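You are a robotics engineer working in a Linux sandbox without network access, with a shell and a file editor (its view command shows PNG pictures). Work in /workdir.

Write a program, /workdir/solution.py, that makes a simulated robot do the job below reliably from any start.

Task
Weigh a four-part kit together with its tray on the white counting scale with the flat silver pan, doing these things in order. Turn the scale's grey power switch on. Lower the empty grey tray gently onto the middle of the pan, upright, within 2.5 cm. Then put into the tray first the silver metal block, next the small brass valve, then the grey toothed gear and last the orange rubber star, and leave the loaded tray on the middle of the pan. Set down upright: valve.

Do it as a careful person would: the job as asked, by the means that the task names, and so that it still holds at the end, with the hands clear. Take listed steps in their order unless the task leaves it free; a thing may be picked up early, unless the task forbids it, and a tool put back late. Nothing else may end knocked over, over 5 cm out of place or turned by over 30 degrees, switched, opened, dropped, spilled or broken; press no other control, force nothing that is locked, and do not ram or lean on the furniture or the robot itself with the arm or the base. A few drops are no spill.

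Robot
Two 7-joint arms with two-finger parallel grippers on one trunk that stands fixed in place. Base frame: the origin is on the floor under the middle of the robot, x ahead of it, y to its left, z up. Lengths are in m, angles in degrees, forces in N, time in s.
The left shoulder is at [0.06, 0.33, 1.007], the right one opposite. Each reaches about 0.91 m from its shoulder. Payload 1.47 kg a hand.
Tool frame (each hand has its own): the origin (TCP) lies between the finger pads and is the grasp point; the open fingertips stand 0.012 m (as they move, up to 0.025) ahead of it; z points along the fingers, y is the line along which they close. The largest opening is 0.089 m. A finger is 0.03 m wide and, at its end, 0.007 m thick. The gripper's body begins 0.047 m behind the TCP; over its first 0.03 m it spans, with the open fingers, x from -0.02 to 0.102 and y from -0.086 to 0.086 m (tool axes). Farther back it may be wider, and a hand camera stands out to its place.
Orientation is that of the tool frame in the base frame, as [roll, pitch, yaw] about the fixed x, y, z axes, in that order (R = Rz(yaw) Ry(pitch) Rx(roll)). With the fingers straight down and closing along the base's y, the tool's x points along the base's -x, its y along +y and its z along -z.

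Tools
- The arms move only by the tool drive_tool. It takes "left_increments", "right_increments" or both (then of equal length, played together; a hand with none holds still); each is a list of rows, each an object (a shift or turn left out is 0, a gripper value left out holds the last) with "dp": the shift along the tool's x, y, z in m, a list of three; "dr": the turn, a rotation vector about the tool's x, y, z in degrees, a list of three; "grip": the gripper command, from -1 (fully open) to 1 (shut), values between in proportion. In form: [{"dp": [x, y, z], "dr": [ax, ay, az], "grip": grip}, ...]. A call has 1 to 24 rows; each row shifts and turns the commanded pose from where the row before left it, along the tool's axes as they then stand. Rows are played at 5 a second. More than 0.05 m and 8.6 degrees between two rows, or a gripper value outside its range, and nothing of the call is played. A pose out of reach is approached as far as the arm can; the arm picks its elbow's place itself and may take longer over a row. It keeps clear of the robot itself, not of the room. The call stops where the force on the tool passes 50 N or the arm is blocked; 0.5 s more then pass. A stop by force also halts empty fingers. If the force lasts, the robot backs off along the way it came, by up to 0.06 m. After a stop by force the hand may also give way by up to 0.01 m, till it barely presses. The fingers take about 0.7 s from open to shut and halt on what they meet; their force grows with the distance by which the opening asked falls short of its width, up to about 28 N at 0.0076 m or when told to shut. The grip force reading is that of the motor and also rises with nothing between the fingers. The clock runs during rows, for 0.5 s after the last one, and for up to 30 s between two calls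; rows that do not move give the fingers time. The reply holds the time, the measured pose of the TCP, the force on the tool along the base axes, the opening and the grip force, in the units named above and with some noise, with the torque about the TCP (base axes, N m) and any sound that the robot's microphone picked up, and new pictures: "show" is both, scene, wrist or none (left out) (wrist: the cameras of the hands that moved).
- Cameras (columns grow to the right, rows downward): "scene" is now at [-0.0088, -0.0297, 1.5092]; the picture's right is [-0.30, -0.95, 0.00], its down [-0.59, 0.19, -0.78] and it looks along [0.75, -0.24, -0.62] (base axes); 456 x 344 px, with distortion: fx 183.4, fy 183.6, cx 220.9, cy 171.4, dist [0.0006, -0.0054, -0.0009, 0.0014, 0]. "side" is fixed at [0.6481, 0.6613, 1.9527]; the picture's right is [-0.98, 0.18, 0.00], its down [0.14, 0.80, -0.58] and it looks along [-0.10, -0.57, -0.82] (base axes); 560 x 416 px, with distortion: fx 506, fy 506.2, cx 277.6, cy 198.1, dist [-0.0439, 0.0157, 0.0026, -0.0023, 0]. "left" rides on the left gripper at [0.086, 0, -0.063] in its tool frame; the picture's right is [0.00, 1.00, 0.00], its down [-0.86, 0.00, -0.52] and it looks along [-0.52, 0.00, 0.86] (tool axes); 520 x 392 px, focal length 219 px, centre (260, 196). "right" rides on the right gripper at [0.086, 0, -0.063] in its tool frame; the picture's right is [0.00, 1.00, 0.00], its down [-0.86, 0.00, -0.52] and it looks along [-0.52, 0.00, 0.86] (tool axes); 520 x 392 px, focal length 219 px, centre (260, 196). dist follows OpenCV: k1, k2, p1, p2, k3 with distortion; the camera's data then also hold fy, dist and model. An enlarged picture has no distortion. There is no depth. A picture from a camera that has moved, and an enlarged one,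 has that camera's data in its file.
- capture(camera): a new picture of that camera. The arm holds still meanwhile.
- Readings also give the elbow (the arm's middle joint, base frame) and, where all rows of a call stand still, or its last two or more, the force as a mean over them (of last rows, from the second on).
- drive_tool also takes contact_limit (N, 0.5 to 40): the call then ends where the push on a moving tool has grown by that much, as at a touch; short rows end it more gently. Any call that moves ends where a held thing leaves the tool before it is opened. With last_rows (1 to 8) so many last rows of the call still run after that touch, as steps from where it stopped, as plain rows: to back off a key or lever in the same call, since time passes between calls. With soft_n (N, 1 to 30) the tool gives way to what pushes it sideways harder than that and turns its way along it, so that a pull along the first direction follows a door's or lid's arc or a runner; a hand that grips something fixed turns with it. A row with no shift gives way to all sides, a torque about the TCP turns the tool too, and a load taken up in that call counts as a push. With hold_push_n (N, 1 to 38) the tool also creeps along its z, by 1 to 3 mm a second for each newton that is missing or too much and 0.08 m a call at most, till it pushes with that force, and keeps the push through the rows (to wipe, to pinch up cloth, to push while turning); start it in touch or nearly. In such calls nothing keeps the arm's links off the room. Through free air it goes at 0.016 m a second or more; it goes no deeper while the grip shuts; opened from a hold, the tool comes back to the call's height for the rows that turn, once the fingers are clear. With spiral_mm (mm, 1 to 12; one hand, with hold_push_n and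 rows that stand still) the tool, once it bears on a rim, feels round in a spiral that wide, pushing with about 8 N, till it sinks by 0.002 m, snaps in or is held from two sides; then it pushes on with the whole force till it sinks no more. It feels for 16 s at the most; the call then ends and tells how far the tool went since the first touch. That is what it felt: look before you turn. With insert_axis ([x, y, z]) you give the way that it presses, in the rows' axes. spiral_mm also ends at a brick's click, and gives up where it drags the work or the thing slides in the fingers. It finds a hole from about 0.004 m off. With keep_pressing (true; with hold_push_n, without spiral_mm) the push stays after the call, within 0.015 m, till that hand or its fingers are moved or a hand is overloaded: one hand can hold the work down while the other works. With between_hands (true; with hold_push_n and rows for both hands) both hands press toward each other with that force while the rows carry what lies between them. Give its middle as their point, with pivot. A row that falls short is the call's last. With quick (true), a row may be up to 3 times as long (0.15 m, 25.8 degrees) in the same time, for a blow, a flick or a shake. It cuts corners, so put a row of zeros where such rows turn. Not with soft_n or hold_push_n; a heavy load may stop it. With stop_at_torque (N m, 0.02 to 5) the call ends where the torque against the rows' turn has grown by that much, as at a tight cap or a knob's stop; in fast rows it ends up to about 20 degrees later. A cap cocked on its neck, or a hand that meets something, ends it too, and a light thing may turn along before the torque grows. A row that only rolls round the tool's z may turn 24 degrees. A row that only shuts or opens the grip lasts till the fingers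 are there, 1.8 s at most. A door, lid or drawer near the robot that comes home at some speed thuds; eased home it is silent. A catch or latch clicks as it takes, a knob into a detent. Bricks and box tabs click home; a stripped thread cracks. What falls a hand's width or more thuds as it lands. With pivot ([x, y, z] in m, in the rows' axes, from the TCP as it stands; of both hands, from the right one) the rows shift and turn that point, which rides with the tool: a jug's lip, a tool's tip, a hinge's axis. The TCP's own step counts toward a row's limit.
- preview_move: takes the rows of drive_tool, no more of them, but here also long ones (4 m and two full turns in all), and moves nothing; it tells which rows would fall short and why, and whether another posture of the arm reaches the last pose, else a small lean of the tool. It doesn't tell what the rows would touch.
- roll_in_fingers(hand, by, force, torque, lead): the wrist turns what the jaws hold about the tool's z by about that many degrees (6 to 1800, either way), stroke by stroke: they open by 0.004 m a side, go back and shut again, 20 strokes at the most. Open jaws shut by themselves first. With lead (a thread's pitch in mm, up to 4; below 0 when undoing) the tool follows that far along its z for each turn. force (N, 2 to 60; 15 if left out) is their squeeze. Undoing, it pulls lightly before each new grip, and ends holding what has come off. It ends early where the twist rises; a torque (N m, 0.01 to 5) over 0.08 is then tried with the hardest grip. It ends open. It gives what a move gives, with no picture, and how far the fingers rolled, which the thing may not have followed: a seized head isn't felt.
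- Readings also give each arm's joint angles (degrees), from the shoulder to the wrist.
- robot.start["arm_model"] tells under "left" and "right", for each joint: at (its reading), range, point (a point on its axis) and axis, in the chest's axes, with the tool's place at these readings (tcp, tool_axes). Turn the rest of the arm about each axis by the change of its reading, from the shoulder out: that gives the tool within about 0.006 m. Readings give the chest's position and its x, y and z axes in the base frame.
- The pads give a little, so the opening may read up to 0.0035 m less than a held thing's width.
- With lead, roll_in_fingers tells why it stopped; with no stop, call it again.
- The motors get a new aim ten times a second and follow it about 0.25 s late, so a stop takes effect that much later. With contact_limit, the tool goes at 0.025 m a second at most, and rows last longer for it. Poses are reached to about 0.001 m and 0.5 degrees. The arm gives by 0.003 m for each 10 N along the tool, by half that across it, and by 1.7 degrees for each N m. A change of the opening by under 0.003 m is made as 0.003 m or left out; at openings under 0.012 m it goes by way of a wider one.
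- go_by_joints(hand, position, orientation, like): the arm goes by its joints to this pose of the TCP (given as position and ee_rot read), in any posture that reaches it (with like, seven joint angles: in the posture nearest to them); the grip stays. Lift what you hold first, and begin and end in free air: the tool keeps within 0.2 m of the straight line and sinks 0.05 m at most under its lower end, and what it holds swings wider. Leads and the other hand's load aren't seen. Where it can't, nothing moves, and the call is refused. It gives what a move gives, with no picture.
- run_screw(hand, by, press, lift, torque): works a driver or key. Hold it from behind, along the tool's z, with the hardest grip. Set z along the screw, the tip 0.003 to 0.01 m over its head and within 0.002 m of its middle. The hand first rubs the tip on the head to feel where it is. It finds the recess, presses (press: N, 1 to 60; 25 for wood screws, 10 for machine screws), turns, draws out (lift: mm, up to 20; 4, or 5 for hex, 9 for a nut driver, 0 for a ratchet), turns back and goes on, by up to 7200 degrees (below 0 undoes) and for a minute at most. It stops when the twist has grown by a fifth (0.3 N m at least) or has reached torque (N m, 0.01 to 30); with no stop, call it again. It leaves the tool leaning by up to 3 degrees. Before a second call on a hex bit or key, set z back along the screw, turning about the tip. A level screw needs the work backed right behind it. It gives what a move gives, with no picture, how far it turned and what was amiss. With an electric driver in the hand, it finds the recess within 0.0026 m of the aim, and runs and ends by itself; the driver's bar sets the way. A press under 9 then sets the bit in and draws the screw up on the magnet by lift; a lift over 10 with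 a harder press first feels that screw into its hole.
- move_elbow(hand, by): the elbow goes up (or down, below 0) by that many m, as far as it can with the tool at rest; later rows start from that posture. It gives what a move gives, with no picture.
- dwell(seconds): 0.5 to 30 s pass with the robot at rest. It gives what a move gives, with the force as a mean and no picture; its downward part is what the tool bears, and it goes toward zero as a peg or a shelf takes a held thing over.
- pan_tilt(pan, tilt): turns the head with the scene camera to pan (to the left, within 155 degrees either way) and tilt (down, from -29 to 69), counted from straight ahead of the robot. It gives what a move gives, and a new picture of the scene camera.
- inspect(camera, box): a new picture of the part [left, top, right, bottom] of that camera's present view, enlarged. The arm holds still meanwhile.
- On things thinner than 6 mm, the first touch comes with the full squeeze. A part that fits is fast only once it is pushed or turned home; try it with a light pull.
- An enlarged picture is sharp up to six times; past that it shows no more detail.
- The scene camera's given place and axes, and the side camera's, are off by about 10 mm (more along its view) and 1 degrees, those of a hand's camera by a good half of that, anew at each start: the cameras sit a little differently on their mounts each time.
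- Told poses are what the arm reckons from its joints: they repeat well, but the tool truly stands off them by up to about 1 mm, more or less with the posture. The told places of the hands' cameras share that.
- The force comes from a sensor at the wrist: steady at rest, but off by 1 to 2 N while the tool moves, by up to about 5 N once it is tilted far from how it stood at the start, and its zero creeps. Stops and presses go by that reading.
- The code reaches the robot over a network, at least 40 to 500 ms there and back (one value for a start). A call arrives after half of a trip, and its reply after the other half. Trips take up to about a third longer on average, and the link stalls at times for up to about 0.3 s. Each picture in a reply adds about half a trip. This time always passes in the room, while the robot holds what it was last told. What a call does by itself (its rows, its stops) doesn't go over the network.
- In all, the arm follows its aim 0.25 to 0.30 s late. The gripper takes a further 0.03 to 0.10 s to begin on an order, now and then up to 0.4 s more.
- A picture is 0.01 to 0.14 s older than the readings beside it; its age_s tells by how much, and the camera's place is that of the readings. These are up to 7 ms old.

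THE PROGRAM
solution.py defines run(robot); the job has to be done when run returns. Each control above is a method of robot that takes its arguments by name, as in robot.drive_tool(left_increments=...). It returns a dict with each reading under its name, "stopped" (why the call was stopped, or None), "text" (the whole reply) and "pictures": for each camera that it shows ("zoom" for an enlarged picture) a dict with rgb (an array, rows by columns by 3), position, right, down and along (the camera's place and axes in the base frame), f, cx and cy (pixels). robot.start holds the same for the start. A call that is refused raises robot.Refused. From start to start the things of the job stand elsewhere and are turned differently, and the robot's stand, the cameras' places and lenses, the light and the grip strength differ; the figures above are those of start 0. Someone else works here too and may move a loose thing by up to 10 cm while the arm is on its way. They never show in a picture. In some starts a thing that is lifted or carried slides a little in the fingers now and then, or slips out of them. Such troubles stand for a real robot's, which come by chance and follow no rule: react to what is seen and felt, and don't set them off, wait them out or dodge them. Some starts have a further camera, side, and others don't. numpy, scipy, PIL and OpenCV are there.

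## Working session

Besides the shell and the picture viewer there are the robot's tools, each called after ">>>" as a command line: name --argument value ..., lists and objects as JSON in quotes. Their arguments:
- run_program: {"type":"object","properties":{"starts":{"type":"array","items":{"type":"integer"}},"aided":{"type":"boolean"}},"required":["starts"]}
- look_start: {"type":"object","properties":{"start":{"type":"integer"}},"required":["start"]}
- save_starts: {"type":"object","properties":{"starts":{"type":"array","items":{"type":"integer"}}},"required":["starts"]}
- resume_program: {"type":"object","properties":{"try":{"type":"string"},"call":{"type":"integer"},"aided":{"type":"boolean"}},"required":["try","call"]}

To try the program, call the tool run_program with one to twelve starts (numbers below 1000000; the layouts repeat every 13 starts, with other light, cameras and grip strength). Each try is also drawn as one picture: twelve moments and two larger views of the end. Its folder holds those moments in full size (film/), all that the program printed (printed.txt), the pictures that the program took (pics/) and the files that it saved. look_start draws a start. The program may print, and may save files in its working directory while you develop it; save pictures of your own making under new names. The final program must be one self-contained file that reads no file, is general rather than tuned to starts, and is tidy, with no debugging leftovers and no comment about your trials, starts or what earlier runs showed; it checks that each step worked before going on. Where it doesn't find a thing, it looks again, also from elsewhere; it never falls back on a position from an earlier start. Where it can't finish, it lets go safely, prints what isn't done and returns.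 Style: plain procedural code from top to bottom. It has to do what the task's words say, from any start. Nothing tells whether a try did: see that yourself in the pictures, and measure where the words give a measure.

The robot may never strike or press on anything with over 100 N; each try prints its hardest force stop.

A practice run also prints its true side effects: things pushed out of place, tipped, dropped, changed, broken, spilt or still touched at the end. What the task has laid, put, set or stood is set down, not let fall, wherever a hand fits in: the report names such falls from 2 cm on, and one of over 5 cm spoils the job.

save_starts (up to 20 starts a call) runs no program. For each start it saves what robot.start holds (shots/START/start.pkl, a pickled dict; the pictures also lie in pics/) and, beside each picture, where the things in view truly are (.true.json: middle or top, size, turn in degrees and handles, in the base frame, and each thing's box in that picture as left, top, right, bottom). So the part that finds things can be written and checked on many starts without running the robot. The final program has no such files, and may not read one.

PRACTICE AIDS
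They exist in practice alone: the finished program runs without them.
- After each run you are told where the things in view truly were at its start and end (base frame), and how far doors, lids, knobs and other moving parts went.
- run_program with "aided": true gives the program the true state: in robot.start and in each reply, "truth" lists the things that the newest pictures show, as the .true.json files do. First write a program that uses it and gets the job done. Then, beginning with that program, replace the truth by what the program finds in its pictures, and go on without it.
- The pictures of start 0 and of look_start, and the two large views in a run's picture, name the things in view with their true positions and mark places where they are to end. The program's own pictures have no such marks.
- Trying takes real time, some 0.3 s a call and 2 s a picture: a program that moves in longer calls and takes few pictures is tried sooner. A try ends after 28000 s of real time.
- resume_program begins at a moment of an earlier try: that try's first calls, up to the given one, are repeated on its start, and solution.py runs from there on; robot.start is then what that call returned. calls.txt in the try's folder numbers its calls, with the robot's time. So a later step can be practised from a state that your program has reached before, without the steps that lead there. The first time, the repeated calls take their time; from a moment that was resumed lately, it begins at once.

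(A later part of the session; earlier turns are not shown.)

```bash
cd /workdir; cat build.sh; wc -l src/*; cat src/1_shapes.py src/2_motion.py
```

```text
cd /workdir; cat src/[1-9]*.py $1 > solution.py; python3 -c "import solution" && wc -l solution.py
cat src/[1-9]*.py > core.py
  210 src/1_shapes.py
  235 src/2_motion.py
  132 src/3_vision.py
  187 src/4_find.py
   83 src/5_look.py
  131 src/6_plan.py
  112 src/7_pick.py
  128 src/8_job.py
 1218 total
"""Weigh a four-part kit with its tray on the counting scale.

Lengths are in m and angles in degrees. Things are found by matching their outlines in the hand
cameras' pictures, and every move is checked against simple solids of what was found.
"""
import itertools
from collections import namedtuple
from contextlib import suppress
from functools import partial

import cv2
import numpy as np
from scipy.optimize import least_squares
from scipy.spatial.transform import Rotation

HANDS = ("left", "right")
MACHINES = ("scale", "tester")
KIT = ("block", "valve", "gear", "star")
SHOULDER = {"left": np.array([0.06, 0.33, 1.007]), "right": np.array([0.06, -0.33, 1.007])}
UP = np.array([0.0, 0.0, 1.0])
BENCH = 0.8             # height of the work top
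TRAVEL = BENCH + 0.22   # lowest height of a hand on its way
PAN = 0.126             # top of the pan above the bench
TRAY_FLOOR = 0.004
WIDEST = 0.0887         # the gripper's largest opening
LET_GO = 0.01           # how much wider the fingers open to let go
HOVER = 0.075           # how far over a grip or a goal the hand stops for a last look

# How the tool may stand to a thing: its lean, and how far off their middle the pads take it.
STANCES = ([(lean, 0) for lean in range(-24, 49, 8)]
           + [(lean, -0.008) for lean in (16, 24, 32, 40)] + [(-16, 0.008), (-24, 0.008)])

Place = namedtuple("Place", "shape at yaw")     # `at` is the middle of the thing's foot
Sighting = namedtuple("Sighting", "score place")
Grip = namedtuple("Grip", "yaws width low high offset stances rights", defaults=[(0, 0), STANCES, False])
Plan = namedtuple("Plan", "cost hand grip opening pick put goal")

now = {}        # the newest readings
world = {}      # the Place of each thing as it was last seen
set_down = set()    # the things that have been set down at their goal
missed = []     # the feet at which a close view has failed to show a thing


class Trouble(Exception):
    """A step of the job cannot be finished."""


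# ---------------------------------------------------------------- what the things are like

def rectangle(half_x, half_y, x=0.0, y=0.0):
    return np.array([(1, 1), (-1, 1), (-1, -1), (1, -1)]) * (half_x, half_y) + (x, y)


def wheel(count, corners):
    """An outline made of `count` repeats of corners given as (angle, radius)."""
    angle, radius = np.array([(360 * k / count + a, r) for k in range(count) for a, r in corners]).T
    return radius[:, None] * np.column_stack([np.cos(np.radians(angle)), np.sin(np.radians(angle))])


def circle(radius, x=0.0, y=0.0):
    return wheel(24, [(0, radius)]) + (x, y)


def lattice(xs, ys, zs):
    return np.array(list(itertools.product(xs, ys, zs)), float)


def cuboid(length, width, height, least, *marks):
    """The block as it lies on one of its faces."""
    return dict(solids=[(0, 0, length / 2, width / 2, 0, height)], deck=(length / 2, width / 2, height),
                outlines=[(height, rectangle(length / 2 - 0.0005, width / 2 - 0.0005), *marks)],
                repeat=360 if marks else 180, least=least,
                grips=[Grip((0, 180), width, height - 0.036, height),
                       Grip((90, 270), length, height - 0.036, height)])


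ANY_YAW = tuple(range(0, 360, 10))

# solids: upright prisms (x, y, half length, half width, added radius, top).
# deck: a level top that other things may lie on (half length, half width, height).
# outlines: level edges (height, closed lines). repeat: the turn after which they look the same.
# least: how well they must fit a picture. colour: what must show at the first of them.
# grips: the tool's yaws, the width held and the heights between which the pads may bear.
SHAPES = {
    "scale": dict(
        solids=[(0, 0, 0.132, 0.15, 0.01, 0.11), (0, 0, 0.119, 0.139, 0, PAN),
                (-0.147, 0.005, 0.01, 0.011, 0, 0.052), (-0.147, -0.055, 0.01, 0.011, 0, 0.052),
                (-0.157, 0.103, 0.015, 0.015, 0, 0.059)],
        outlines=[(PAN, rectangle(0.119, 0.139))]
        + [(0.003, rectangle(0.0115, 0.0105, x, y)) for x in (-0.1035, 0.1035) for y in (-0.1705, 0.1705)],
        deck=(0.14, 0.16, PAN), repeat=180, least=0.16),
    "tester": dict(
        solids=[(0.01, 0, 0.15, 0.19, 0, 0.116), (0, 0, 0.042, 0.165, 0, 0.35),
                (0, 0, 0.01, 0.01, 0.055, 0.46), (-0.15, 0.075, 0.02, 0.05, 0, 0.06)],
        outlines=[(0.114, rectangle(0.07, 0.09))]
        + [(0.003, rectangle(0.0115, 0.0105, x, -0.2005)) for x in (-0.1075, 0.1265)],
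        deck=(0.15, 0.19, 0.112), repeat=360, least=0.12),
    "silencer": dict(
        solids=[(0, 0, 0.038, 0.052, 0.01, 0.053), (-0.0145, 0.0305, 0, 0, 0.01, 0.063)],
        outlines=[(0.027, rectangle(0.047, 0.0615)), (0.062, circle(0.0065, -0.0145, 0.0305)),
                  (0.053, rectangle(0.028, 0.0175, 0, -0.024))], repeat=360, least=0.22),
    "tray": dict(
        solids=[(x, 0, 0.002, 0.08, 0, 0.04) for x in (-0.098, 0.098)]
        + [(0, y, 0.1, 0.004, 0, 0.04) for y in (-0.08, 0.08)],
        outlines=[(0.04, rectangle(0.1, 0.083), rectangle(0.096, 0.076))],
        deck=(0.096, 0.076, TRAY_FLOOR), repeat=180, least=0.32,
        grips=[Grip((yaw,), 0.004, 0.009, 0.04, (x, 0)) for x in (-0.098, 0.098) for yaw in (90, 270)]
        + [Grip((yaw,), 0.004, 0.009, 0.04, (0, y)) for y in (-0.078, 0.078) for yaw in (0, 180)]),
    "block": cuboid(0.07, 0.05, 0.045, 0.42, circle(0.004, -0.027, 0.017), circle(0.004, 0.027, 0.017)),
    "block upside down": cuboid(0.07, 0.05, 0.045, 0.56),
    "block on its side": cuboid(0.07, 0.045, 0.05, 0.56),
    "block on its end": cuboid(0.05, 0.045, 0.07, 0.56),
    "valve": dict(
        solids=[(0, 0, 0, 0, 0.019, 0.04), (0, 0, 0, 0, 0.008, 0.058)],
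        outlines=[(0.04, circle(0.0147)), (0.056, circle(0.0076))], colour="brass", repeat=0, least=0.33,
        grips=[Grip(ANY_YAW, 0.032, 0.016, 0.04)]),
    "fallen valve": dict(
        solids=[(0, 0, 0.02, 0.019, 0, 0.033), (0.028, 0, 0.009, 0.008, 0, 0.025)],
        outlines=[(0.0165, np.array([(x, side * y) for side in (1, -1) for x, y in
                                     [(-0.02, 0.018), (-0.006, 0.018), (-0.006, 0.015), (0.02, 0.015),
                                      (0.02, 0.0076), (0.036, 0.0076)][::side]]))],
        colour="brass", repeat=360, least=0.33,
        grips=[Grip((0,), 0.032, 0.004, 0.033, (0.014, 0), [(-30, 0)], True),
               Grip((180,), 0.032, 0.004, 0.033, (0.014, 0), [(58, 0)], True),
               Grip((0,), 0.032, 0.004, 0.033, (0.011, 0)), Grip((180,), 0.032, 0.004, 0.033, (0.011, 0))]),
    "gear": dict(
        solids=[(0, 0, 0, 0, 0.03, 0.018)],
        outlines=[(0.012, wheel(18, [(-7, 0.0243), (-2.8, 0.0298), (2.8, 0.0298), (7, 0.0243)])),
                  (0.018, circle(0.0135))], repeat=20, least=0.21,
        grips=[Grip(ANY_YAW, 0.059, 0.0025, 0.012)]),
    "star": dict(
        solids=[(0, 0, 0, 0, 0.022, 0.014)],
        outlines=[(0.014, wheel(6, [(-19, 0.011), (-9, 0.022), (9, 0.022), (19, 0.011)]))],
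        colour="red", repeat=60, least=0.28,
        grips=[Grip(tuple(y + d for y in range(0, 360, 60) for d in (-10, 0, 10)), 0.041, 0.0025, 0.014)]),
}
WAYS_TO_LIE = {"block": ("block", "block upside down", "block on its side", "block on its end"),
               "valve": ("valve", "fallen valve")}
VALVE_BASE = np.array([-0.02, 0.0, 0.0165])     # the middle of a fallen valve's base

# Patches of the work place in the scale's frame as (colour, weight, points): the scale's top and
# panel, the pad and panel of the tester beside it, the bench top, and the gap before its edge.
WORK_PLACE = [("white", 2, lattice(np.linspace(-0.12, 0.12, 7), np.linspace(-0.14, 0.14, 7), [0.12])),
              ("blue", 1, lattice([-0.141], np.linspace(-0.12, 0.06, 5), np.linspace(0.025, 0.09, 5))),
              ("red", 1, lattice(np.linspace(-0.02, 0.1, 5), np.linspace(0.58, 0.74, 5), [0.114])),
              ("blue", 1, lattice([-0.101], np.linspace(0.55, 0.8, 5), np.linspace(0.025, 0.09, 5))),
              ("teal", 1, lattice(np.linspace(-0.12, 0.08, 5), np.linspace(0.19, 0.44, 5), [0])),
              ("teal", 1, lattice(np.linspace(-0.225, -0.16, 6), np.linspace(-0.1, 0.8, 8), [0])),
              ("teal", -1, lattice(np.linspace(-0.36, -0.27, 6), np.linspace(-0.1, 0.8, 8), [0]))]
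TESTER = (0.04, 0.66, 0)    # about where the tester's pad is

# The power switch in the scale's frame: where its axis meets the front panel, and its blade.
SWITCH = np.array([-0.142, 0.103, 0.043])
BLADE = Grip((0, 180), 0.012, 0.011, 0.03)
OFF, ON = -45, 45
SWITCH_OPENING = 0.028
SWITCH_STANCES = ((180, 60), (180, 67), (180, 50), (0, -41), (0, -33), (0, -25))     # yaw and lean

# Where in the tray each part goes by preference, along the scale's axes: the tall ones at the back.
TRAY_SPOTS = {"block": (0.042, -0.046), "valve": (0.048, 0.046), "gear": (-0.026, 0.04),
              "star": (-0.036, -0.042)}


def turn(axis, angle):
    return Rotation.from_euler(axis, angle, degrees=True).as_matrix()


def wrap(angle):
    return (angle + 180) % 360 - 180


def heading(vector):
    return np.degrees(np.arctan2(vector[..., 1], vector[..., 0]))


def on(place, local):
    """Points given in a thing's own frame, in the base frame."""
    return place.at + np.asarray(local, float) @ turn("z", place.yaw).T


def within(place, points):
    """Points given in the base frame, in a thing's own frame."""
    return (points - place.at) @ turn("z", place.yaw)


def distance_to(points, places):
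    """How far each point is from the nearest solid. The solids reach down without end, so a
    point that is clear of them can be reached from straight above."""
    nearest = np.ones(points.shape[:-1], np.float32)
    for place in places:
        local = within(place, points.reshape(-1, 3)).astype(np.float32).T
        for x, y, half_x, half_y, radius, top in SHAPES[place.shape]["solids"]:
            dx, dy, dz = abs(local[0] - x) - half_x, abs(local[1] - y) - half_y, local[2] - top
            side = np.hypot(dx.clip(0), dy.clip(0)) + np.maximum(dx, dy).clip(None, 0) - radius
            gap = np.hypot(side.clip(0), dz.clip(0)) + np.maximum(side, dz).clip(None, 0)
            nearest = np.minimum(nearest, gap.reshape(nearest.shape))
    return nearest


def top_of(place):
    return place.at[2] + max(solid[-1] for solid in SHAPES[place.shape]["solids"])


def others(name=None):
    return [place for key, place in world.items() if key != name]


def higher_than(height, places):
    return [place for place in places if top_of(place) > height + 0.003]

# ---------------------------------------------------------------- the hand and the arm

def tool_axes(yaw, lean=0.0):
    """Fingers down with the camera's side toward `yaw`, then leant so that they point that way."""
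    return turn("z", yaw) @ turn("y", -lean) @ np.diag([1.0, -1.0, -1.0])


def fingertip(opening):
    """How far the fingertips stand ahead of the TCP; they swing on links as they close."""
    return np.sqrt(0.055 ** 2 - (opening / 2 - 0.0089) ** 2) - 0.03


def hand_points(opening):
    """Points on the gripper's skin, in the tool frame."""
    tip, half = fingertip(opening), opening / 2
    across = np.linspace(-0.016, 0.016, 5)
    knuckle = np.linspace((half + 0.018, tip - 0.04), (0.053 + 0.37 * opening, tip - 0.071), 5)
    one_side = [lattice(across, [half, half + 0.007], [tip]),
                lattice(across[::2], [half + 0.013], tip - np.array([0.01, 0.02, 0.03, 0.04])),
                lattice(across[::4], [half], tip - np.array([0.012, 0.025, 0.04])),
                [(x, y, z) for x in (-0.007, 0.007) for y, z in knuckle]]
    for z in np.linspace(-0.047, -0.15, 6):
        thick = np.interp(-z, (0.047, 0.15), (0.023, 0.038))
        one_side += [lattice([-thick, thick], [0.008, 0.025, 0.042], [z]), lattice([0], [0.052], [z])]
    one_side += [lattice([0], [0.008, 0.028], [-0.047]),
                 lattice([-0.057], [0.015], [-0.08, -0.1, -0.125]),
                 [(x, 0.014, z) for x, z in ((0.078, -0.076), (0.095, -0.061), (0.108, -0.083))]]
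    points = np.vstack(one_side)
    return np.vstack([points, points * (1, -1, 1)])


def arm_line(hand, at, axes):
    """The wrist's joint centre, and points along the wrist and the forearm with the elbow up."""
    z = axes[..., 2]
    neck = at - 0.247 * z
    inward = SHOULDER[hand] + 0.25 * UP - neck
    inward = inward - z * (inward * z).sum(-1, keepdims=True)
    wrist = neck + 0.076 * inward / np.linalg.norm(inward, axis=-1, keepdims=True)
    elbow = (wrist + SHOULDER[hand]) / 2 + 0.1 * UP
    line = [at - 0.19 * z, neck] + [wrist + k * (elbow - wrist) for k in (0, 0.2, 0.4, 0.6)]
    return wrist, np.stack(line, -2)


def stretch(hand, at, axes):
    return np.linalg.norm(arm_line(hand, at, axes)[0] - SHOULDER[hand], axis=-1)


def in_reach(hand, at, axes, shortest=0.22):
    """A quick estimate; the robot's own preview has the last word."""
    length = stretch(hand, at, axes)
    return (length > shortest) & (length < 0.638) & (abs(twist(hand, at, axes)) < 160)


def twist(hand, at, axes):
    """The tool's yaw counted from the arm's direction, which is about what the last joint reads."""
    yaw = np.arctan2(axes[..., 1, 0] + axes[..., 0, 1], axes[..., 0, 0] - axes[..., 1, 1])
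    return wrap(np.degrees(yaw) - heading(at - SHOULDER[hand]))


def clearance(hand, at, axes, points, places):
    """The least gap between the things and the arm with these tool points, for each pose."""
    gap = distance_to(at[..., None, :] + points @ np.swapaxes(axes, -1, -2), places).min(-1)
    thickness = np.array([0.042, 0.046, 0.06, 0.06, 0.06, 0.06])
    return np.minimum(gap, (distance_to(arm_line(hand, at, axes)[1], places) - thickness).min(-1))


# ---------------------------------------------------------------- moving

def ask(robot, control, **arguments):
    reply = getattr(robot, control)(**arguments)
    now.update(reply)
    return reply


def pose(hand):
    return np.array(now[hand + "_position"]), turn("xyz", now[hand + "_ee_rot"])


def opening_of(hand):
    return now[hand + "_opening"]


def joints_of(hand):
    return now[hand + "_joint angles"]


def is_near(hand, goal):
    at, axes = pose(hand)
    return np.linalg.norm(at - goal[0]) < 0.01 and Rotation.from_matrix(axes.T @ goal[1]).magnitude() < 0.15


def spin_between(axes, next_axes):
    return Rotation.from_matrix(axes.T @ next_axes).as_rotvec(degrees=True)


def divided(start, poses, step, swing):
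    """The straight lines from start through the poses, in steps no longer than these."""
    way = []
    for (at, axes), (next_at, next_axes) in zip([start] + poses, poses):
        spin = spin_between(axes, next_axes)
        count = int(max(np.linalg.norm(next_at - at) / step, np.linalg.norm(spin) / swing)) + 1
        way += [(at + share * (next_at - at), axes @ Rotation.from_rotvec(share * spin, degrees=True).as_matrix())
                for share in np.arange(1, count + 1) / count]
    return way


def rows_through(hand, poses, step, swing):
    way = divided(pose(hand), poses, step, swing)
    return [{"dp": ((next_at - at) @ axes).tolist(), "dr": spin_between(axes, next_axes).tolist()}
            for (at, axes), (next_at, next_axes) in zip([pose(hand)] + way, way)]


def drive(robot, hand, poses, step=0.045, swing=8.0, **options):
    """Goes through the poses in straight lines; where the arm falls short, the elbow is moved to
    free its joints. Returns why the last pose wasn't reached, or None."""
    way, nudges = divided(pose(hand), poses, step, swing), [0.2, -0.04, -0.04]
    while way:
        part, way = way[:20], way[20:]
        rows = rows_through(hand, part, 0.049, 8.5) + [{"dp": [0, 0, 0]}] * 2
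        if ask(robot, "drive_tool", **{hand + "_increments": rows}, **options)["stopped"]:
            return now["stopped"]
        if not is_near(hand, part[-1]):
            at, axes = pose(hand)
            misses = [np.linalg.norm(p - at) + np.linalg.norm(spin_between(axes, a)) / 200 for p, a in part]
            if not nudges or min(misses) > 0.06:
                return "the arm fell short"
            ask(robot, "move_elbow", hand=hand, by=nudges.pop(0))
            way = part[np.argmin(misses):] + way
    return None


def shift(robot, hand, by, step=0.02, **options):
    at, axes = pose(hand)
    return drive(robot, hand, [(at + by, axes)], step, **options)


def set_fingers(robot, hand, opening):
    command = float(np.clip(1 - 2 * opening / WIDEST, -1, 1))
    ask(robot, "drive_tool", **{hand + "_increments": [{"grip": command}] * 2})


def playable(robot, hand, poses):
    """Whether the arm can follow these poses from where it is."""
    rows = rows_through(hand, poses, 2.0, 100.0)
    try:
        return "fall short" not in robot.preview_move(**{hand + "_increments": rows})["text"]
    except robot.Refused:
        return False


def between(hand, start, goal, count):
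    """Poses on the straight line to the goal, turning the way round that the last joint allows."""
    ends = []
    for at, axes in (start, goal):
        angle = twist(hand, at, axes)
        if np.allclose(axes, pose(hand)[1]) and np.allclose(at[:2], pose(hand)[0][:2]):
            joint = joints_of(hand)[6] * (1 if hand == "left" else -1)
            angle = joint + wrap(angle - joint)
        yaw = angle + heading(at - SHOULDER[hand])
        tilt = Rotation.from_matrix(tool_axes(yaw).T @ axes).as_rotvec()
        ends.append(np.r_[at, yaw, tilt])
    return [(p[:3], tool_axes(p[3]) @ Rotation.from_rotvec(p[4:]).as_matrix())
            for p in np.linspace(*ends, count + 1)[1:]]


def climb(hand, start, height=TRAVEL):
    """Poses from start straight up to the height, drawing in where the arm would be too short."""
    (at, axes), poses = start, [start]
    for z in np.arange(at[2], height, 0.025):
        at = np.r_[at[:2], min(z + 0.025, height)]
        while stretch(hand, at, axes) > 0.636:
            at = at + 0.004 * (SHOULDER[hand] - at) * (1, 1, 0)
        poses.append((at, axes))
    return poses


def straightened(poses):
    """The same way without the poses that lie on a straight line between their neighbours."""
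    bends = [b for a, b, c in zip(poses, poses[1:], poses[2:])
             if np.linalg.norm(np.cross(b[0] - a[0], c[0] - b[0])) > 1e-5]
    return bends + poses[-1:]


def route(hand, start, goal, points, places):
    """Poses from start up, across and down to the goal, going higher or drawing in toward the
    robot where something is in the way. None if there is no such way."""
    def gaps(poses, places):
        return clearance(hand, *map(np.array, zip(*poses)), points, places)

    tall = higher_than(TRAVEL, places)
    for pull, rise in itertools.product((0, 0.2, 0.4), (0, 0.02, 0.04, 0.06)):
        up, down = climb(hand, start, TRAVEL + rise), climb(hand, goal, TRAVEL + rise)
        at, axes = between(hand, up[-1], down[-1], 2)[0]
        via = (at + pull * (SHOULDER[hand] - at) * (1, 1, 0), axes)
        across = between(hand, up[-1], via, 12) + between(hand, via, down[-1], 12)
        if (all(0.21 < stretch(hand, *step) < 0.645 for step in across)
                and gaps(across, places).min() > min(0.022, gaps([up[-1], down[-1]], tall).min() - 0.002)
                and all(g.min() > min(0.01, g[0] - 0.002) for g in (gaps(up, places), gaps(down, places)))):
            return straightened(up) + across[5::6] + straightened(down[::-1])
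    return None


def way_to(hand, goal):
    return route(hand, pose(hand), goal, hand_points(WIDEST), others())


def is_wound_up(hand):
    return (np.abs(joints_of(hand)[:5:2]) > (135, 110, 115)).any()


def park(robot, hand):
    """Takes the hand out to its own side, higher than anything on the bench. An arm that has wound
    itself up is unwound by its joints only there, because the tool swings wide in that."""
    side = 1 if hand == "left" else -1
    rest = (SHOULDER[hand] + (0.295, 0.35 * side, 0.345), tool_axes(50 * side, 55))
    if not is_near(hand, rest):
        drive(robot, hand, way_to(hand, rest) or climb(hand, pose(hand)))
        ask(robot, "move_elbow", hand=hand, by=0.2)
    if is_near(hand, rest) and is_wound_up(hand):
        with suppress(robot.Refused):
            ask(robot, "go_by_joints", hand=hand, position=rest[0].tolist(), like=[-50, -30, 0, 108, 0, 47, 0],
                orientation=Rotation.from_matrix(rest[1]).as_euler("xyz", degrees=True).tolist())


def ease_arm(robot, hand):
    """Brings the elbow back up, from where the arm moves on most freely."""
    ask(robot, "move_elbow", hand=hand, by=0.2)
    if is_wound_up(hand):
        park(robot, hand)


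def make_way_for(robot, hand):
    park(robot, "right" if hand == "left" else "left")
```

```bash
cd /workdir; cat src/3_vision.py src/4_find.py src/5_look.py
```

```text
# ---------------------------------------------------------------- pictures

CAMERA = np.array([0.086, 0.0, -0.063])     # a hand camera's place in the tool frame
GAZE = np.array([-0.38, 0.0, 0.925])        # the middle of what it sees past the fingers
mounts = {}                                 # each hand camera's measured shift and turn


def as_view(picture, camera):
    """A picture with its camera's data and a mask of where it shows the room, not the hand."""
    view = dict(camera=camera, rgb=picture["rgb"], position=np.array(picture["position"]),
                axes=np.column_stack([picture[key] for key in ("right", "down", "along")]),
                lens=np.array([[picture["f"], 0, picture["cx"] - 0.5],
                               [0, picture.get("fy", picture["f"]), picture["cy"] - 0.5], [0, 0, 1]]),
                mask=np.ones(picture["rgb"].shape[:2], np.uint8))
    if "dist" in picture:
        view["rgb"] = cv2.undistort(view["rgb"], view["lens"], np.array(picture["dist"]))
    if camera in HANDS:
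        at, axes = pose(camera)
        points = hand_points(opening_of(camera))
        points = points[(points[:, 2] > -0.065) & (points[:, 0] < 0.03) & (abs(points[:, 1]) >= opening_of(camera) / 2)]
        for side in (1, -1):
            pixels = project(view, at + points[side * points[:, 1] > 0] @ axes.T)
            cv2.fillConvexPoly(view["mask"], cv2.convexHull(pixels.astype(np.int32)), 0)
        view["mask"][-30:] = 0
        view["mask"] = cv2.erode(view["mask"], np.ones((21, 21), np.uint8))
    return view


def camera_pose(view, mount=None):
    mount = mounts.get(view["camera"], np.zeros(6)) if mount is None else mount
    return (view["position"] + view["axes"] @ mount[:3],
            view["axes"] @ Rotation.from_rotvec(mount[3:]).as_matrix())


def project(view, points):
    position, axes = camera_pose(view)
    pixels = (points - position) @ axes @ view["lens"].T
    return pixels[..., :2] / pixels[..., 2:].clip(1e-3)


def sampled(view, image, points):
    """The image's values where the view shows these points, and 0 where it doesn't."""
    x, y = np.moveaxis(project(view, points).round().clip(-1, image.shape[::-1]).astype(int), -1, 0)
    return np.pad(image * view["mask"], (0, 1))[y, x]


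def flattened(view, corner, across, down, size):
    """The picture redrawn on a plane, pixel (i, j) at corner + i * across + j * down, and a mask
    of where it is seen."""
    position, axes = camera_pose(view)
    to_picture = view["lens"] @ axes.T @ np.column_stack([across, down, corner - position])
    image = cv2.warpPerspective(view["rgb"], to_picture, size, flags=cv2.WARP_INVERSE_MAP | cv2.INTER_CUBIC,
                                borderMode=cv2.BORDER_REPLICATE)
    seen = cv2.warpPerspective(view["mask"], to_picture, size, flags=cv2.WARP_INVERSE_MAP)
    depth = to_picture[2, 0] * np.arange(size[0]) + to_picture[2, 1] * np.arange(size[1])[:, None]
    return image, (seen > 0) & (depth + to_picture[2, 2] > 0.02)


def photograph(robot, camera):
    return as_view(ask(robot, "capture", camera=camera)["pictures"][camera], camera)


def look_at(robot, hand, target, eye, yaw):
    """A view of the target from as near to `eye` and `yaw` as the hand can go, or None."""
    inward = (SHOULDER[hand] - eye) * (1, 1, 0) / np.linalg.norm((SHOULDER[hand] - eye)[:2])
    options = lattice(np.arange(-0.12, 0.36, 0.04), np.arange(-120, 121, 20), np.arange(0, 71, 10))
    eyes = eye + options[:, :1] * inward
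    axes = tool_axes(yaw + options[:, 1], options[:, 2])
    at = eyes - axes @ CAMERA
    sight = (target - eyes) / np.linalg.norm(target - eyes, axis=1, keepdims=True)
    askew = np.degrees(np.arccos(((axes @ GAZE) * sight).sum(1).clip(-1, 1)))
    cost = abs(options[:, 0]) / 0.04 + abs(options[:, 1]) / 30 + (askew / 12) ** 2 + (options[:, 2] / 45) ** 4
    usable = (askew < 30) & in_reach(hand, at, axes, 0.31) & (at[:, 2] > BENCH + 0.09)
    usable &= clearance(hand, at, axes, hand_points(WIDEST), others()) > 0.04
    if usable.any():
        make_way_for(robot, hand)
    for k in [k for k in np.argsort(cost) if usable[k]][:12]:
        way = way_to(hand, (at[k], axes[k]))
        if way and playable(robot, hand, way):
            drive(robot, hand, way)
            view = photograph(robot, hand)
            ease_arm(robot, hand)
            return view
    return None


def landmarks(view):
    """Rays to the corners and marks in a view, in the camera's axes, and their descriptions."""
    position, axes = camera_pose(view)
    corner, steps = np.r_[position[:2] - 0.4, BENCH + 0.02], 0.0008 * np.eye(3)[:2]
    image, seen = flattened(view, corner, *steps, (1000, 1000))
    sift = cv2.SIFT_create(1200, contrastThreshold=0.02, enable_precise_upscale=True)
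    found = sift.detect(image, cv2.erode(seen.astype(np.uint8), np.ones((11, 11), np.uint8)))
    upright = {p.pt: cv2.KeyPoint(*p.pt, p.size, 0, p.response, p.octave) for p in found if p.size < 12}
    found, descriptions = sift.compute(image, list(upright.values()))
    rays = (corner + np.array([p.pt for p in found]).reshape(-1, 2) @ steps - position) @ axes
    return rays / np.linalg.norm(rays, axis=1, keepdims=True), descriptions


def calibrate(views):
    """Measures how the hand cameras truly sit: rays to the same mark must meet. False if the
    views share too few marks for that."""
    marks = [landmarks(view) for view in views]
    pairs, rays = [], []
    for i, j in itertools.combinations(range(len(views)), 2):
        apart = np.linalg.norm(views[i]["position"] - views[j]["position"])
        if 0.03 < apart < 0.5 and min(len(marks[i][0]), len(marks[j][0])) > 1:
            for best, second in cv2.BFMatcher().knnMatch(marks[i][1], marks[j][1], k=2):
                if best.distance < 0.75 * second.distance:
                    pairs.append((i, j))
                    rays.append((marks[i][0][best.queryIdx], marks[j][0][best.trainIdx]))
    if len(pairs) < 100:
        return False
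    pairs, rays = np.array(pairs), np.array(rays)

    def misses(values, keep):
        mount = dict(zip(HANDS, values.reshape(2, 6)))
        positions, axes = map(np.array, zip(*[camera_pose(v, mount[v["camera"]]) for v in views]))
        a, b = np.einsum("nkij,nkj->kni", axes[pairs[keep]], rays[keep])
        base = positions[pairs[keep, 1]] - positions[pairs[keep, 0]]
        spread = np.sqrt((np.cross(a, base) ** 2 + np.cross(b, base) ** 2).sum(1))
        return (np.cross(a, b) * base).sum(1) / spread

    values = np.zeros(12)
    for limit in (0.04, 0.015, 0.005):
        keep = abs(misses(values, slice(None))) < limit
        values = least_squares(lambda v: np.r_[misses(v, keep), 0.1 * v], values, loss="cauchy",
                               f_scale=limit / 4, x_scale=0.01).x
    mounts.update(zip(HANDS, values.reshape(2, 6)))
    return True



# ---------------------------------------------------------------- finding things

def colour_share(view, colour, points):
    """The share of each row of points at which the picture shows this colour."""
    red, green, blue = cv2.split(cv2.blur(view["rgb"], (3, 3)).astype(np.float32) + 10)
    bright = np.maximum(0.85 * green, 1.15 * np.median(green[view["mask"] > 0]))
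    shown = {"white": (np.minimum(red, blue) > bright) & (red < 1.2 * green),
             "teal": (green > 1.2 * red) & (blue > 1.12 * red) & (blue < 1.15 * green),
             "blue": (blue > 1.25 * green) & (blue > 1.5 * red),
             "red": red > 1.35 * green,
             "brass": (np.minimum(red, green) > 1.2 * blue) & (red > green) & (red < 1.45 * green)}[colour]
    return sampled(view, shown, points).mean(-1)


def rough_scale(views):
    """The scale's place to a few centimetres, from the colours of the whole work place."""
    best, spread = np.array([0.55, 0, 0]), np.array([0.55, 0.85, 90])
    for counts in ((29, 43, 37), (9, 9, 9), (9, 9, 9)):
        trials = best + spread * lattice(*[np.linspace(-1, 1, count) for count in counts])
        feet, scores = trials * (1, 1, 0) + BENCH * UP, np.zeros(len(trials))
        for colour, weight, points in WORK_PLACE:
            points = feet[:, None] + points @ turn("z", -trials[:, 2])
            scores += weight * np.mean([colour_share(view, colour, points) for view in views], 0)
        best, spread = trials[scores.argmax()], 2.8 * spread / (np.array(counts) - 1)
    return Sighting(scores.max() / 2.6, Place("scale", feet[scores.argmax()], best[2]))


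def edge_field(view, corner, step, size):
    """The edges of a picture redrawn on a level plane, as their doubled direction with a length
    of about 1 on any clear edge, be it faint or strong."""
    image, seen = flattened(view, corner, (step, 0, 0), (0, step, 0), size)
    if not seen.any():
        return None
    image = cv2.GaussianBlur(np.sqrt(image.astype(np.float32) + 10), (0, 0), 0.7)
    dx, dy = cv2.Scharr(image, -1, 1, 0) / 32, cv2.Scharr(image, -1, 0, 1) / 32
    power = (dx * dx + dy * dy).sum(2)
    level = cv2.dilate(power, np.ones((3, 3))) + 3 * np.median(power[seen]) + 0.001
    return np.dstack([(dx * dx - dy * dy).sum(2), 2 * (dx * dy).sum(2)]) * (seen / level)[..., None]


def edge_points(lines, step):
    """Points along closed lines, each with the line's doubled normal direction and a weight."""
    rows = []
    for corners in lines:
        sides = np.roll(corners, -1, 0) - corners
        lengths = np.linalg.norm(sides, axis=1)
        for corner, side, length in zip(corners, sides, lengths):
            count = int(2 * length / step) + 1
            rows += [(*(corner + side * (k + 0.5) / count), np.radians(2 * heading(side) + 180),
                      length / count / np.sqrt(lengths.sum())) for k in range(count)]
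    return np.array(rows)


def stencil(points, yaw, step, half):
    """The edge field that an outline with this yaw would give."""
    pixels = points[:, :2] @ turn("z", yaw)[:2, :2].T / step + half
    angle = points[:, 2] + np.radians(2 * yaw)
    value = np.column_stack([np.cos(angle), np.sin(angle)]) * points[:, 3:]
    image = np.zeros((2 * half + 1, 2 * half + 1, 2), np.float32)
    for corner in ((0, 0), (0, 1), (1, 0), (1, 1)):
        cell = pixels.astype(int) + corner
        np.add.at(image, (cell[:, 1], cell[:, 0]), value * (1 - abs(pixels - cell)).prod(1, keepdims=True))
    return image


def radius_of(shape):
    return max(np.linalg.norm(np.vstack(lines), axis=1).max() for _, *lines in SHAPES[shape]["outlines"])


def grid_steps(shape):
    """How far apart the places and the yaws are that a search for the shape tries first."""
    step = 0.001 + radius_of(shape) / 80
    return step, np.degrees(1.5 * step / radius_of(shape))


def match(shape, views, middle, cells, step, yaws):
    """How well the shape fits the pictures for each yaw and each place on a level grid round
    `middle`, as [yaw, y, x]; 1 is just enough. Each outline is judged by the views that show it best."""
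    outlines = [(height, edge_points(lines, step)) for height, *lines in SHAPES[shape]["outlines"]]
    half = int(radius_of(shape) / step) + 2
    corner, size = middle - (half + cells) * step * np.array([1, 1, 0]), (2 * (half + cells) + 1,) * 2
    fields = {height: [edge_field(view, corner + height * UP, step, size) for view in views]
              for height in dict(outlines)}
    witnesses = int(np.clip((len(views) + 1) // 2, 1, 3))
    scores = np.zeros((len(yaws), 2 * cells + 1, 2 * cells + 1), np.float32)
    for (k, yaw), (height, points) in itertools.product(enumerate(yaws), outlines):
        image = stencil(points, yaw, step, half)
        fits = [cv2.matchTemplate(field, image, cv2.TM_CCORR) for field in fields[height] if field is not None]
        scores[k] += np.sort(fits, 0)[-witnesses:].sum(0)
    scores /= witnesses * sum(points[:, 3].sum() for _, points in outlines) * SHAPES[shape]["least"]
    return scores


def best_fit(shape, views, middle, reach, step, yaws, weight=None):
    """The best place on the grid, taken as the middle of its peak. `weight` may rate the places."""
    cells = round(reach / step)
    scores = match(shape, views, middle, cells, step, yaws)
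    if weight:
        ys, xs = np.nonzero(scores.max(0) > 0.8)
        scores[:, ys, xs] *= weight(middle + step * np.column_stack([xs - cells, ys - cells, 0 * xs]))
    peak = np.array(np.unravel_index(scores.argmax(), scores.shape))
    top = np.argwhere(scores >= scores.max() - 0.1 * abs(scores.max()))
    top = top[(abs(top - peak) <= 3).all(1)]
    k, y, x = np.average(top, 0, scores[tuple(top.T)] - 0.9 * abs(scores.max()) + 1e-6)
    at = middle + step * np.array([x - cells, y - cells, 0])
    return Sighting(scores.max(), Place(shape, at, np.interp(k, range(len(yaws)), yaws)))


def refined(place, views):
    """The place measured on ever finer grids."""
    step, swing = grid_steps(place.shape)
    while step > 0.001:
        yaws = place.yaw + swing * np.linspace(-1, 1, 9 if SHAPES[place.shape]["repeat"] else 1)
        place = best_fit(place.shape, views, place.at, 3 * step, step / 2, yaws).place
        step, swing = step / 2, swing / 2
    return place


def fit_near(place, views, reach):
    """The best fit within the reach and a few degrees of where a thing is thought to be."""
    step, swing = grid_steps(place.shape)
    return best_fit(place.shape, views, place.at, reach, step, place.yaw + swing * np.arange(-4, 5))


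def is_hard_to_see(place):
    """Whether a close view has missed a thing here before, though it was then found again."""
    return any(np.linalg.norm(place.at - foot) < 0.005 for foot in missed)


def is_there(place, view):
    """Whether as much of a thing as a close view can show is still in its place."""
    height, *lines = SHAPES[place.shape]["outlines"][0]
    points = edge_points(lines, 0.002)[:, :3] * (1, 1, 0) + height * UP
    in_sight = sampled(view, view["mask"], on(place, points)).mean()
    if in_sight < 0.1 or fit_near(place, [view], 0.003).score > 0.55 * in_sight or is_hard_to_see(place):
        return True
    missed.append(place.at)
    return False


def neighbours(name):
    """What a thing can neither be inside nor, where it has a deck, be under."""
    return [place for key, place in world.items() if key != name and (name in KIT or key in MACHINES)]


def ground(name, points):
    """The height at which the named thing would stand at each of these points."""
    height = np.full(len(points), BENCH)
    for place in neighbours(name):
        half_x, half_y, top = SHAPES[place.shape].get("deck", (0, 0, 0))
        over = (abs(within(place, points)[:, :2]) < (half_x, half_y)).all(1)
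        height[over] = np.maximum(height[over], place.at[2] + top)
    return height


def likelihood(name, shape, views, feet):
    """A weight for each of the feet: 0 unless the thing has ground and room there and shows its
    colour, and a little over 1 where it was last."""
    possible = abs(ground(name, feet) - feet[:, 2]) < 0.001
    possible &= distance_to(feet + 0.012 * UP, neighbours(name)) > 0.005
    if "colour" in SHAPES[shape]:
        points = feet[:, None] + np.pad(circle(0.011)[::3], ((0, 0), (0, 1)))
        points = points + SHAPES[shape]["outlines"][0][0] * UP
        possible &= sum(colour_share(view, SHAPES[shape]["colour"], points) > 0.2 for view in views) > 0
    if name in world and world[name].shape == shape:
        return np.where(np.linalg.norm(feet - world[name].at, axis=1) < 0.006, 1.2, possible)
    return possible


def locate(name, views, around, reach=0.13):
    """Looks for a thing round a point, in each way that it may lie and on all that it may lie on.
    Notes its place if it is found."""
    span = np.linspace(-reach, reach, 41)
    levels = sorted(set(ground(name, around + lattice(span, span, [0]))), key=lambda z: abs(z - around[2]))
    best = Sighting(1.0, None)
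    for level, shape in itertools.product(levels, WAYS_TO_LIE.get(name, [name])):
        step, swing = grid_steps(shape)
        seen = best_fit(shape, views, np.r_[around[:2], level], reach, step,
                        np.arange(0, SHAPES[shape]["repeat"] or 1, swing), partial(likelihood, name, shape, views))
        best = max(best, seen, key=lambda sighting: sighting.score)
        if best.score > 1.15:
            break
    if best.place:
        world[name] = refined(best.place, views)
    return best.place is not None


# ---------------------------------------------------------------- looking over the bench

# Views in the scale's frame: hand, target on the bench, the camera's place, the tool's yaw.
SURVEY = [("right", (0.0, -0.3), (-0.03, -0.3, 0.38), 0),
          ("right", (-0.08, -0.22), (-0.17, -0.28, 0.36), -80),
          ("right", (-0.12, 0.0), (-0.27, -0.05, 0.3), 0),
          ("right", (-0.08, 0.18), (-0.16, 0.12, 0.34), 100),
          ("right", (0.0, 0.28), (-0.02, 0.24, 0.35), 20),
          ("left", (-0.16, 0.58), (-0.25, 0.56, 0.33), 0),
          ("left", (-0.12, 0.4), (-0.2, 0.38, 0.33), 80),
          ("left", (0.03, 0.32), (0.06, 0.3, 0.33), 0),
          ("left", (-0.04, 0.28), (-0.08, 0.24, 0.33), -100),
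          ("left", (-0.13, 0.15), (-0.25, 0.17, 0.3), 0)]
SEARCH = [(-0.05, 0.3, 0), (0, 0, PAN), (-0.19, 0, 0), (0, -0.3, 0), (-0.18, 0.6, 0), (0.2, 0.3, 0)]


def find_work_place(robot):
    """Finds the machines roughly; if the first pictures don't show them, with the arms out of
    the way and the head turned this way and that."""
    score, scale = rough_scale([as_view(picture, camera) for camera, picture in robot.start["pictures"].items()])
    for pan in (0, -45, 45):
        if score < 1:
            for hand in HANDS:
                park(robot, hand)
            head = as_view(ask(robot, "pan_tilt", pan=pan, tilt=45)["pictures"]["scene"], "scene")
            score, scale = rough_scale([head, photograph(robot, "left" if pan > 0 else "right")])
    if score < 1:
        raise Trouble("the scale was not found")
    world.update(scale=scale, tester=Place("tester", on(scale, TESTER), scale.yaw))


def survey(robot):
    """Goes over the bench with both hand cameras and notes where everything stands."""
    find_work_place(robot)
    views = []
    for higher in (0, 0.04):
        scale = world["scale"]
        views += filter(None, (look_at(robot, hand, on(scale, (*target, 0)), on(scale, eye) + higher * UP,
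                                       scale.yaw + yaw) for hand, target, eye, yaw in SURVEY))
        if calibrate(views):
            fits = [fit_near(world[name], views, 0.06) for name in MACHINES]
            if min(fit.score for fit in fits) > 1:
                break
    else:
        raise Trouble("the scale and the tester beside it are not seen clearly")
    world.update((fit.place.shape, refined(fit.place, views)) for fit in fits)
    locate("tray", views, on(world["scale"], (0, -0.3, 0)), 0.25)
    locate("silencer", views, on(world["scale"], (0.1, 0.32, 0)), 0.2)
    for name in KIT:
        locate(name, views, on(world["scale"], (-0.03, 0.3, 0)), 0.37)


def look_round(robot, target):
    """Takes views of a place from three sides, and notes afresh where the things near it stand."""
    hand = min(HANDS, key=lambda hand: np.linalg.norm(target - SHOULDER[hand]))
    outward = heading(target - SHOULDER[hand])
    set_fingers(robot, hand, WIDEST)
    views = [look_at(robot, hand, target, target + turn("z", outward) @ eye, outward + yaw)
             for eye, yaw in [((0, 0, 0.29), 0), ((-0.1, 0.08, 0.29), 40), ((-0.1, -0.08, 0.29), -40)]]
    views = [view for view in views if view]
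    for name in ("tray",) + KIT:
        if name in world and np.linalg.norm((world[name].at - target)[:2]) < 0.12:
            if not locate(name, views, world[name].at):
                del world[name]
    return views


def search(robot, name, likely=None):
    """Looks for a thing where it is likely to be, and then all over the bench."""
    world.pop(name, None)
    targets = [on(world["scale"], spot) for spot in SEARCH]
    for target in targets if likely is None else [likely] + targets:
        if locate(name, look_round(robot, target), target, 0.3):
            return
    raise Trouble("the %s was not found" % name)


def find_missing(robot):
    for name in ("tray",) + KIT:
        if name not in world:
            search(robot, name)
```

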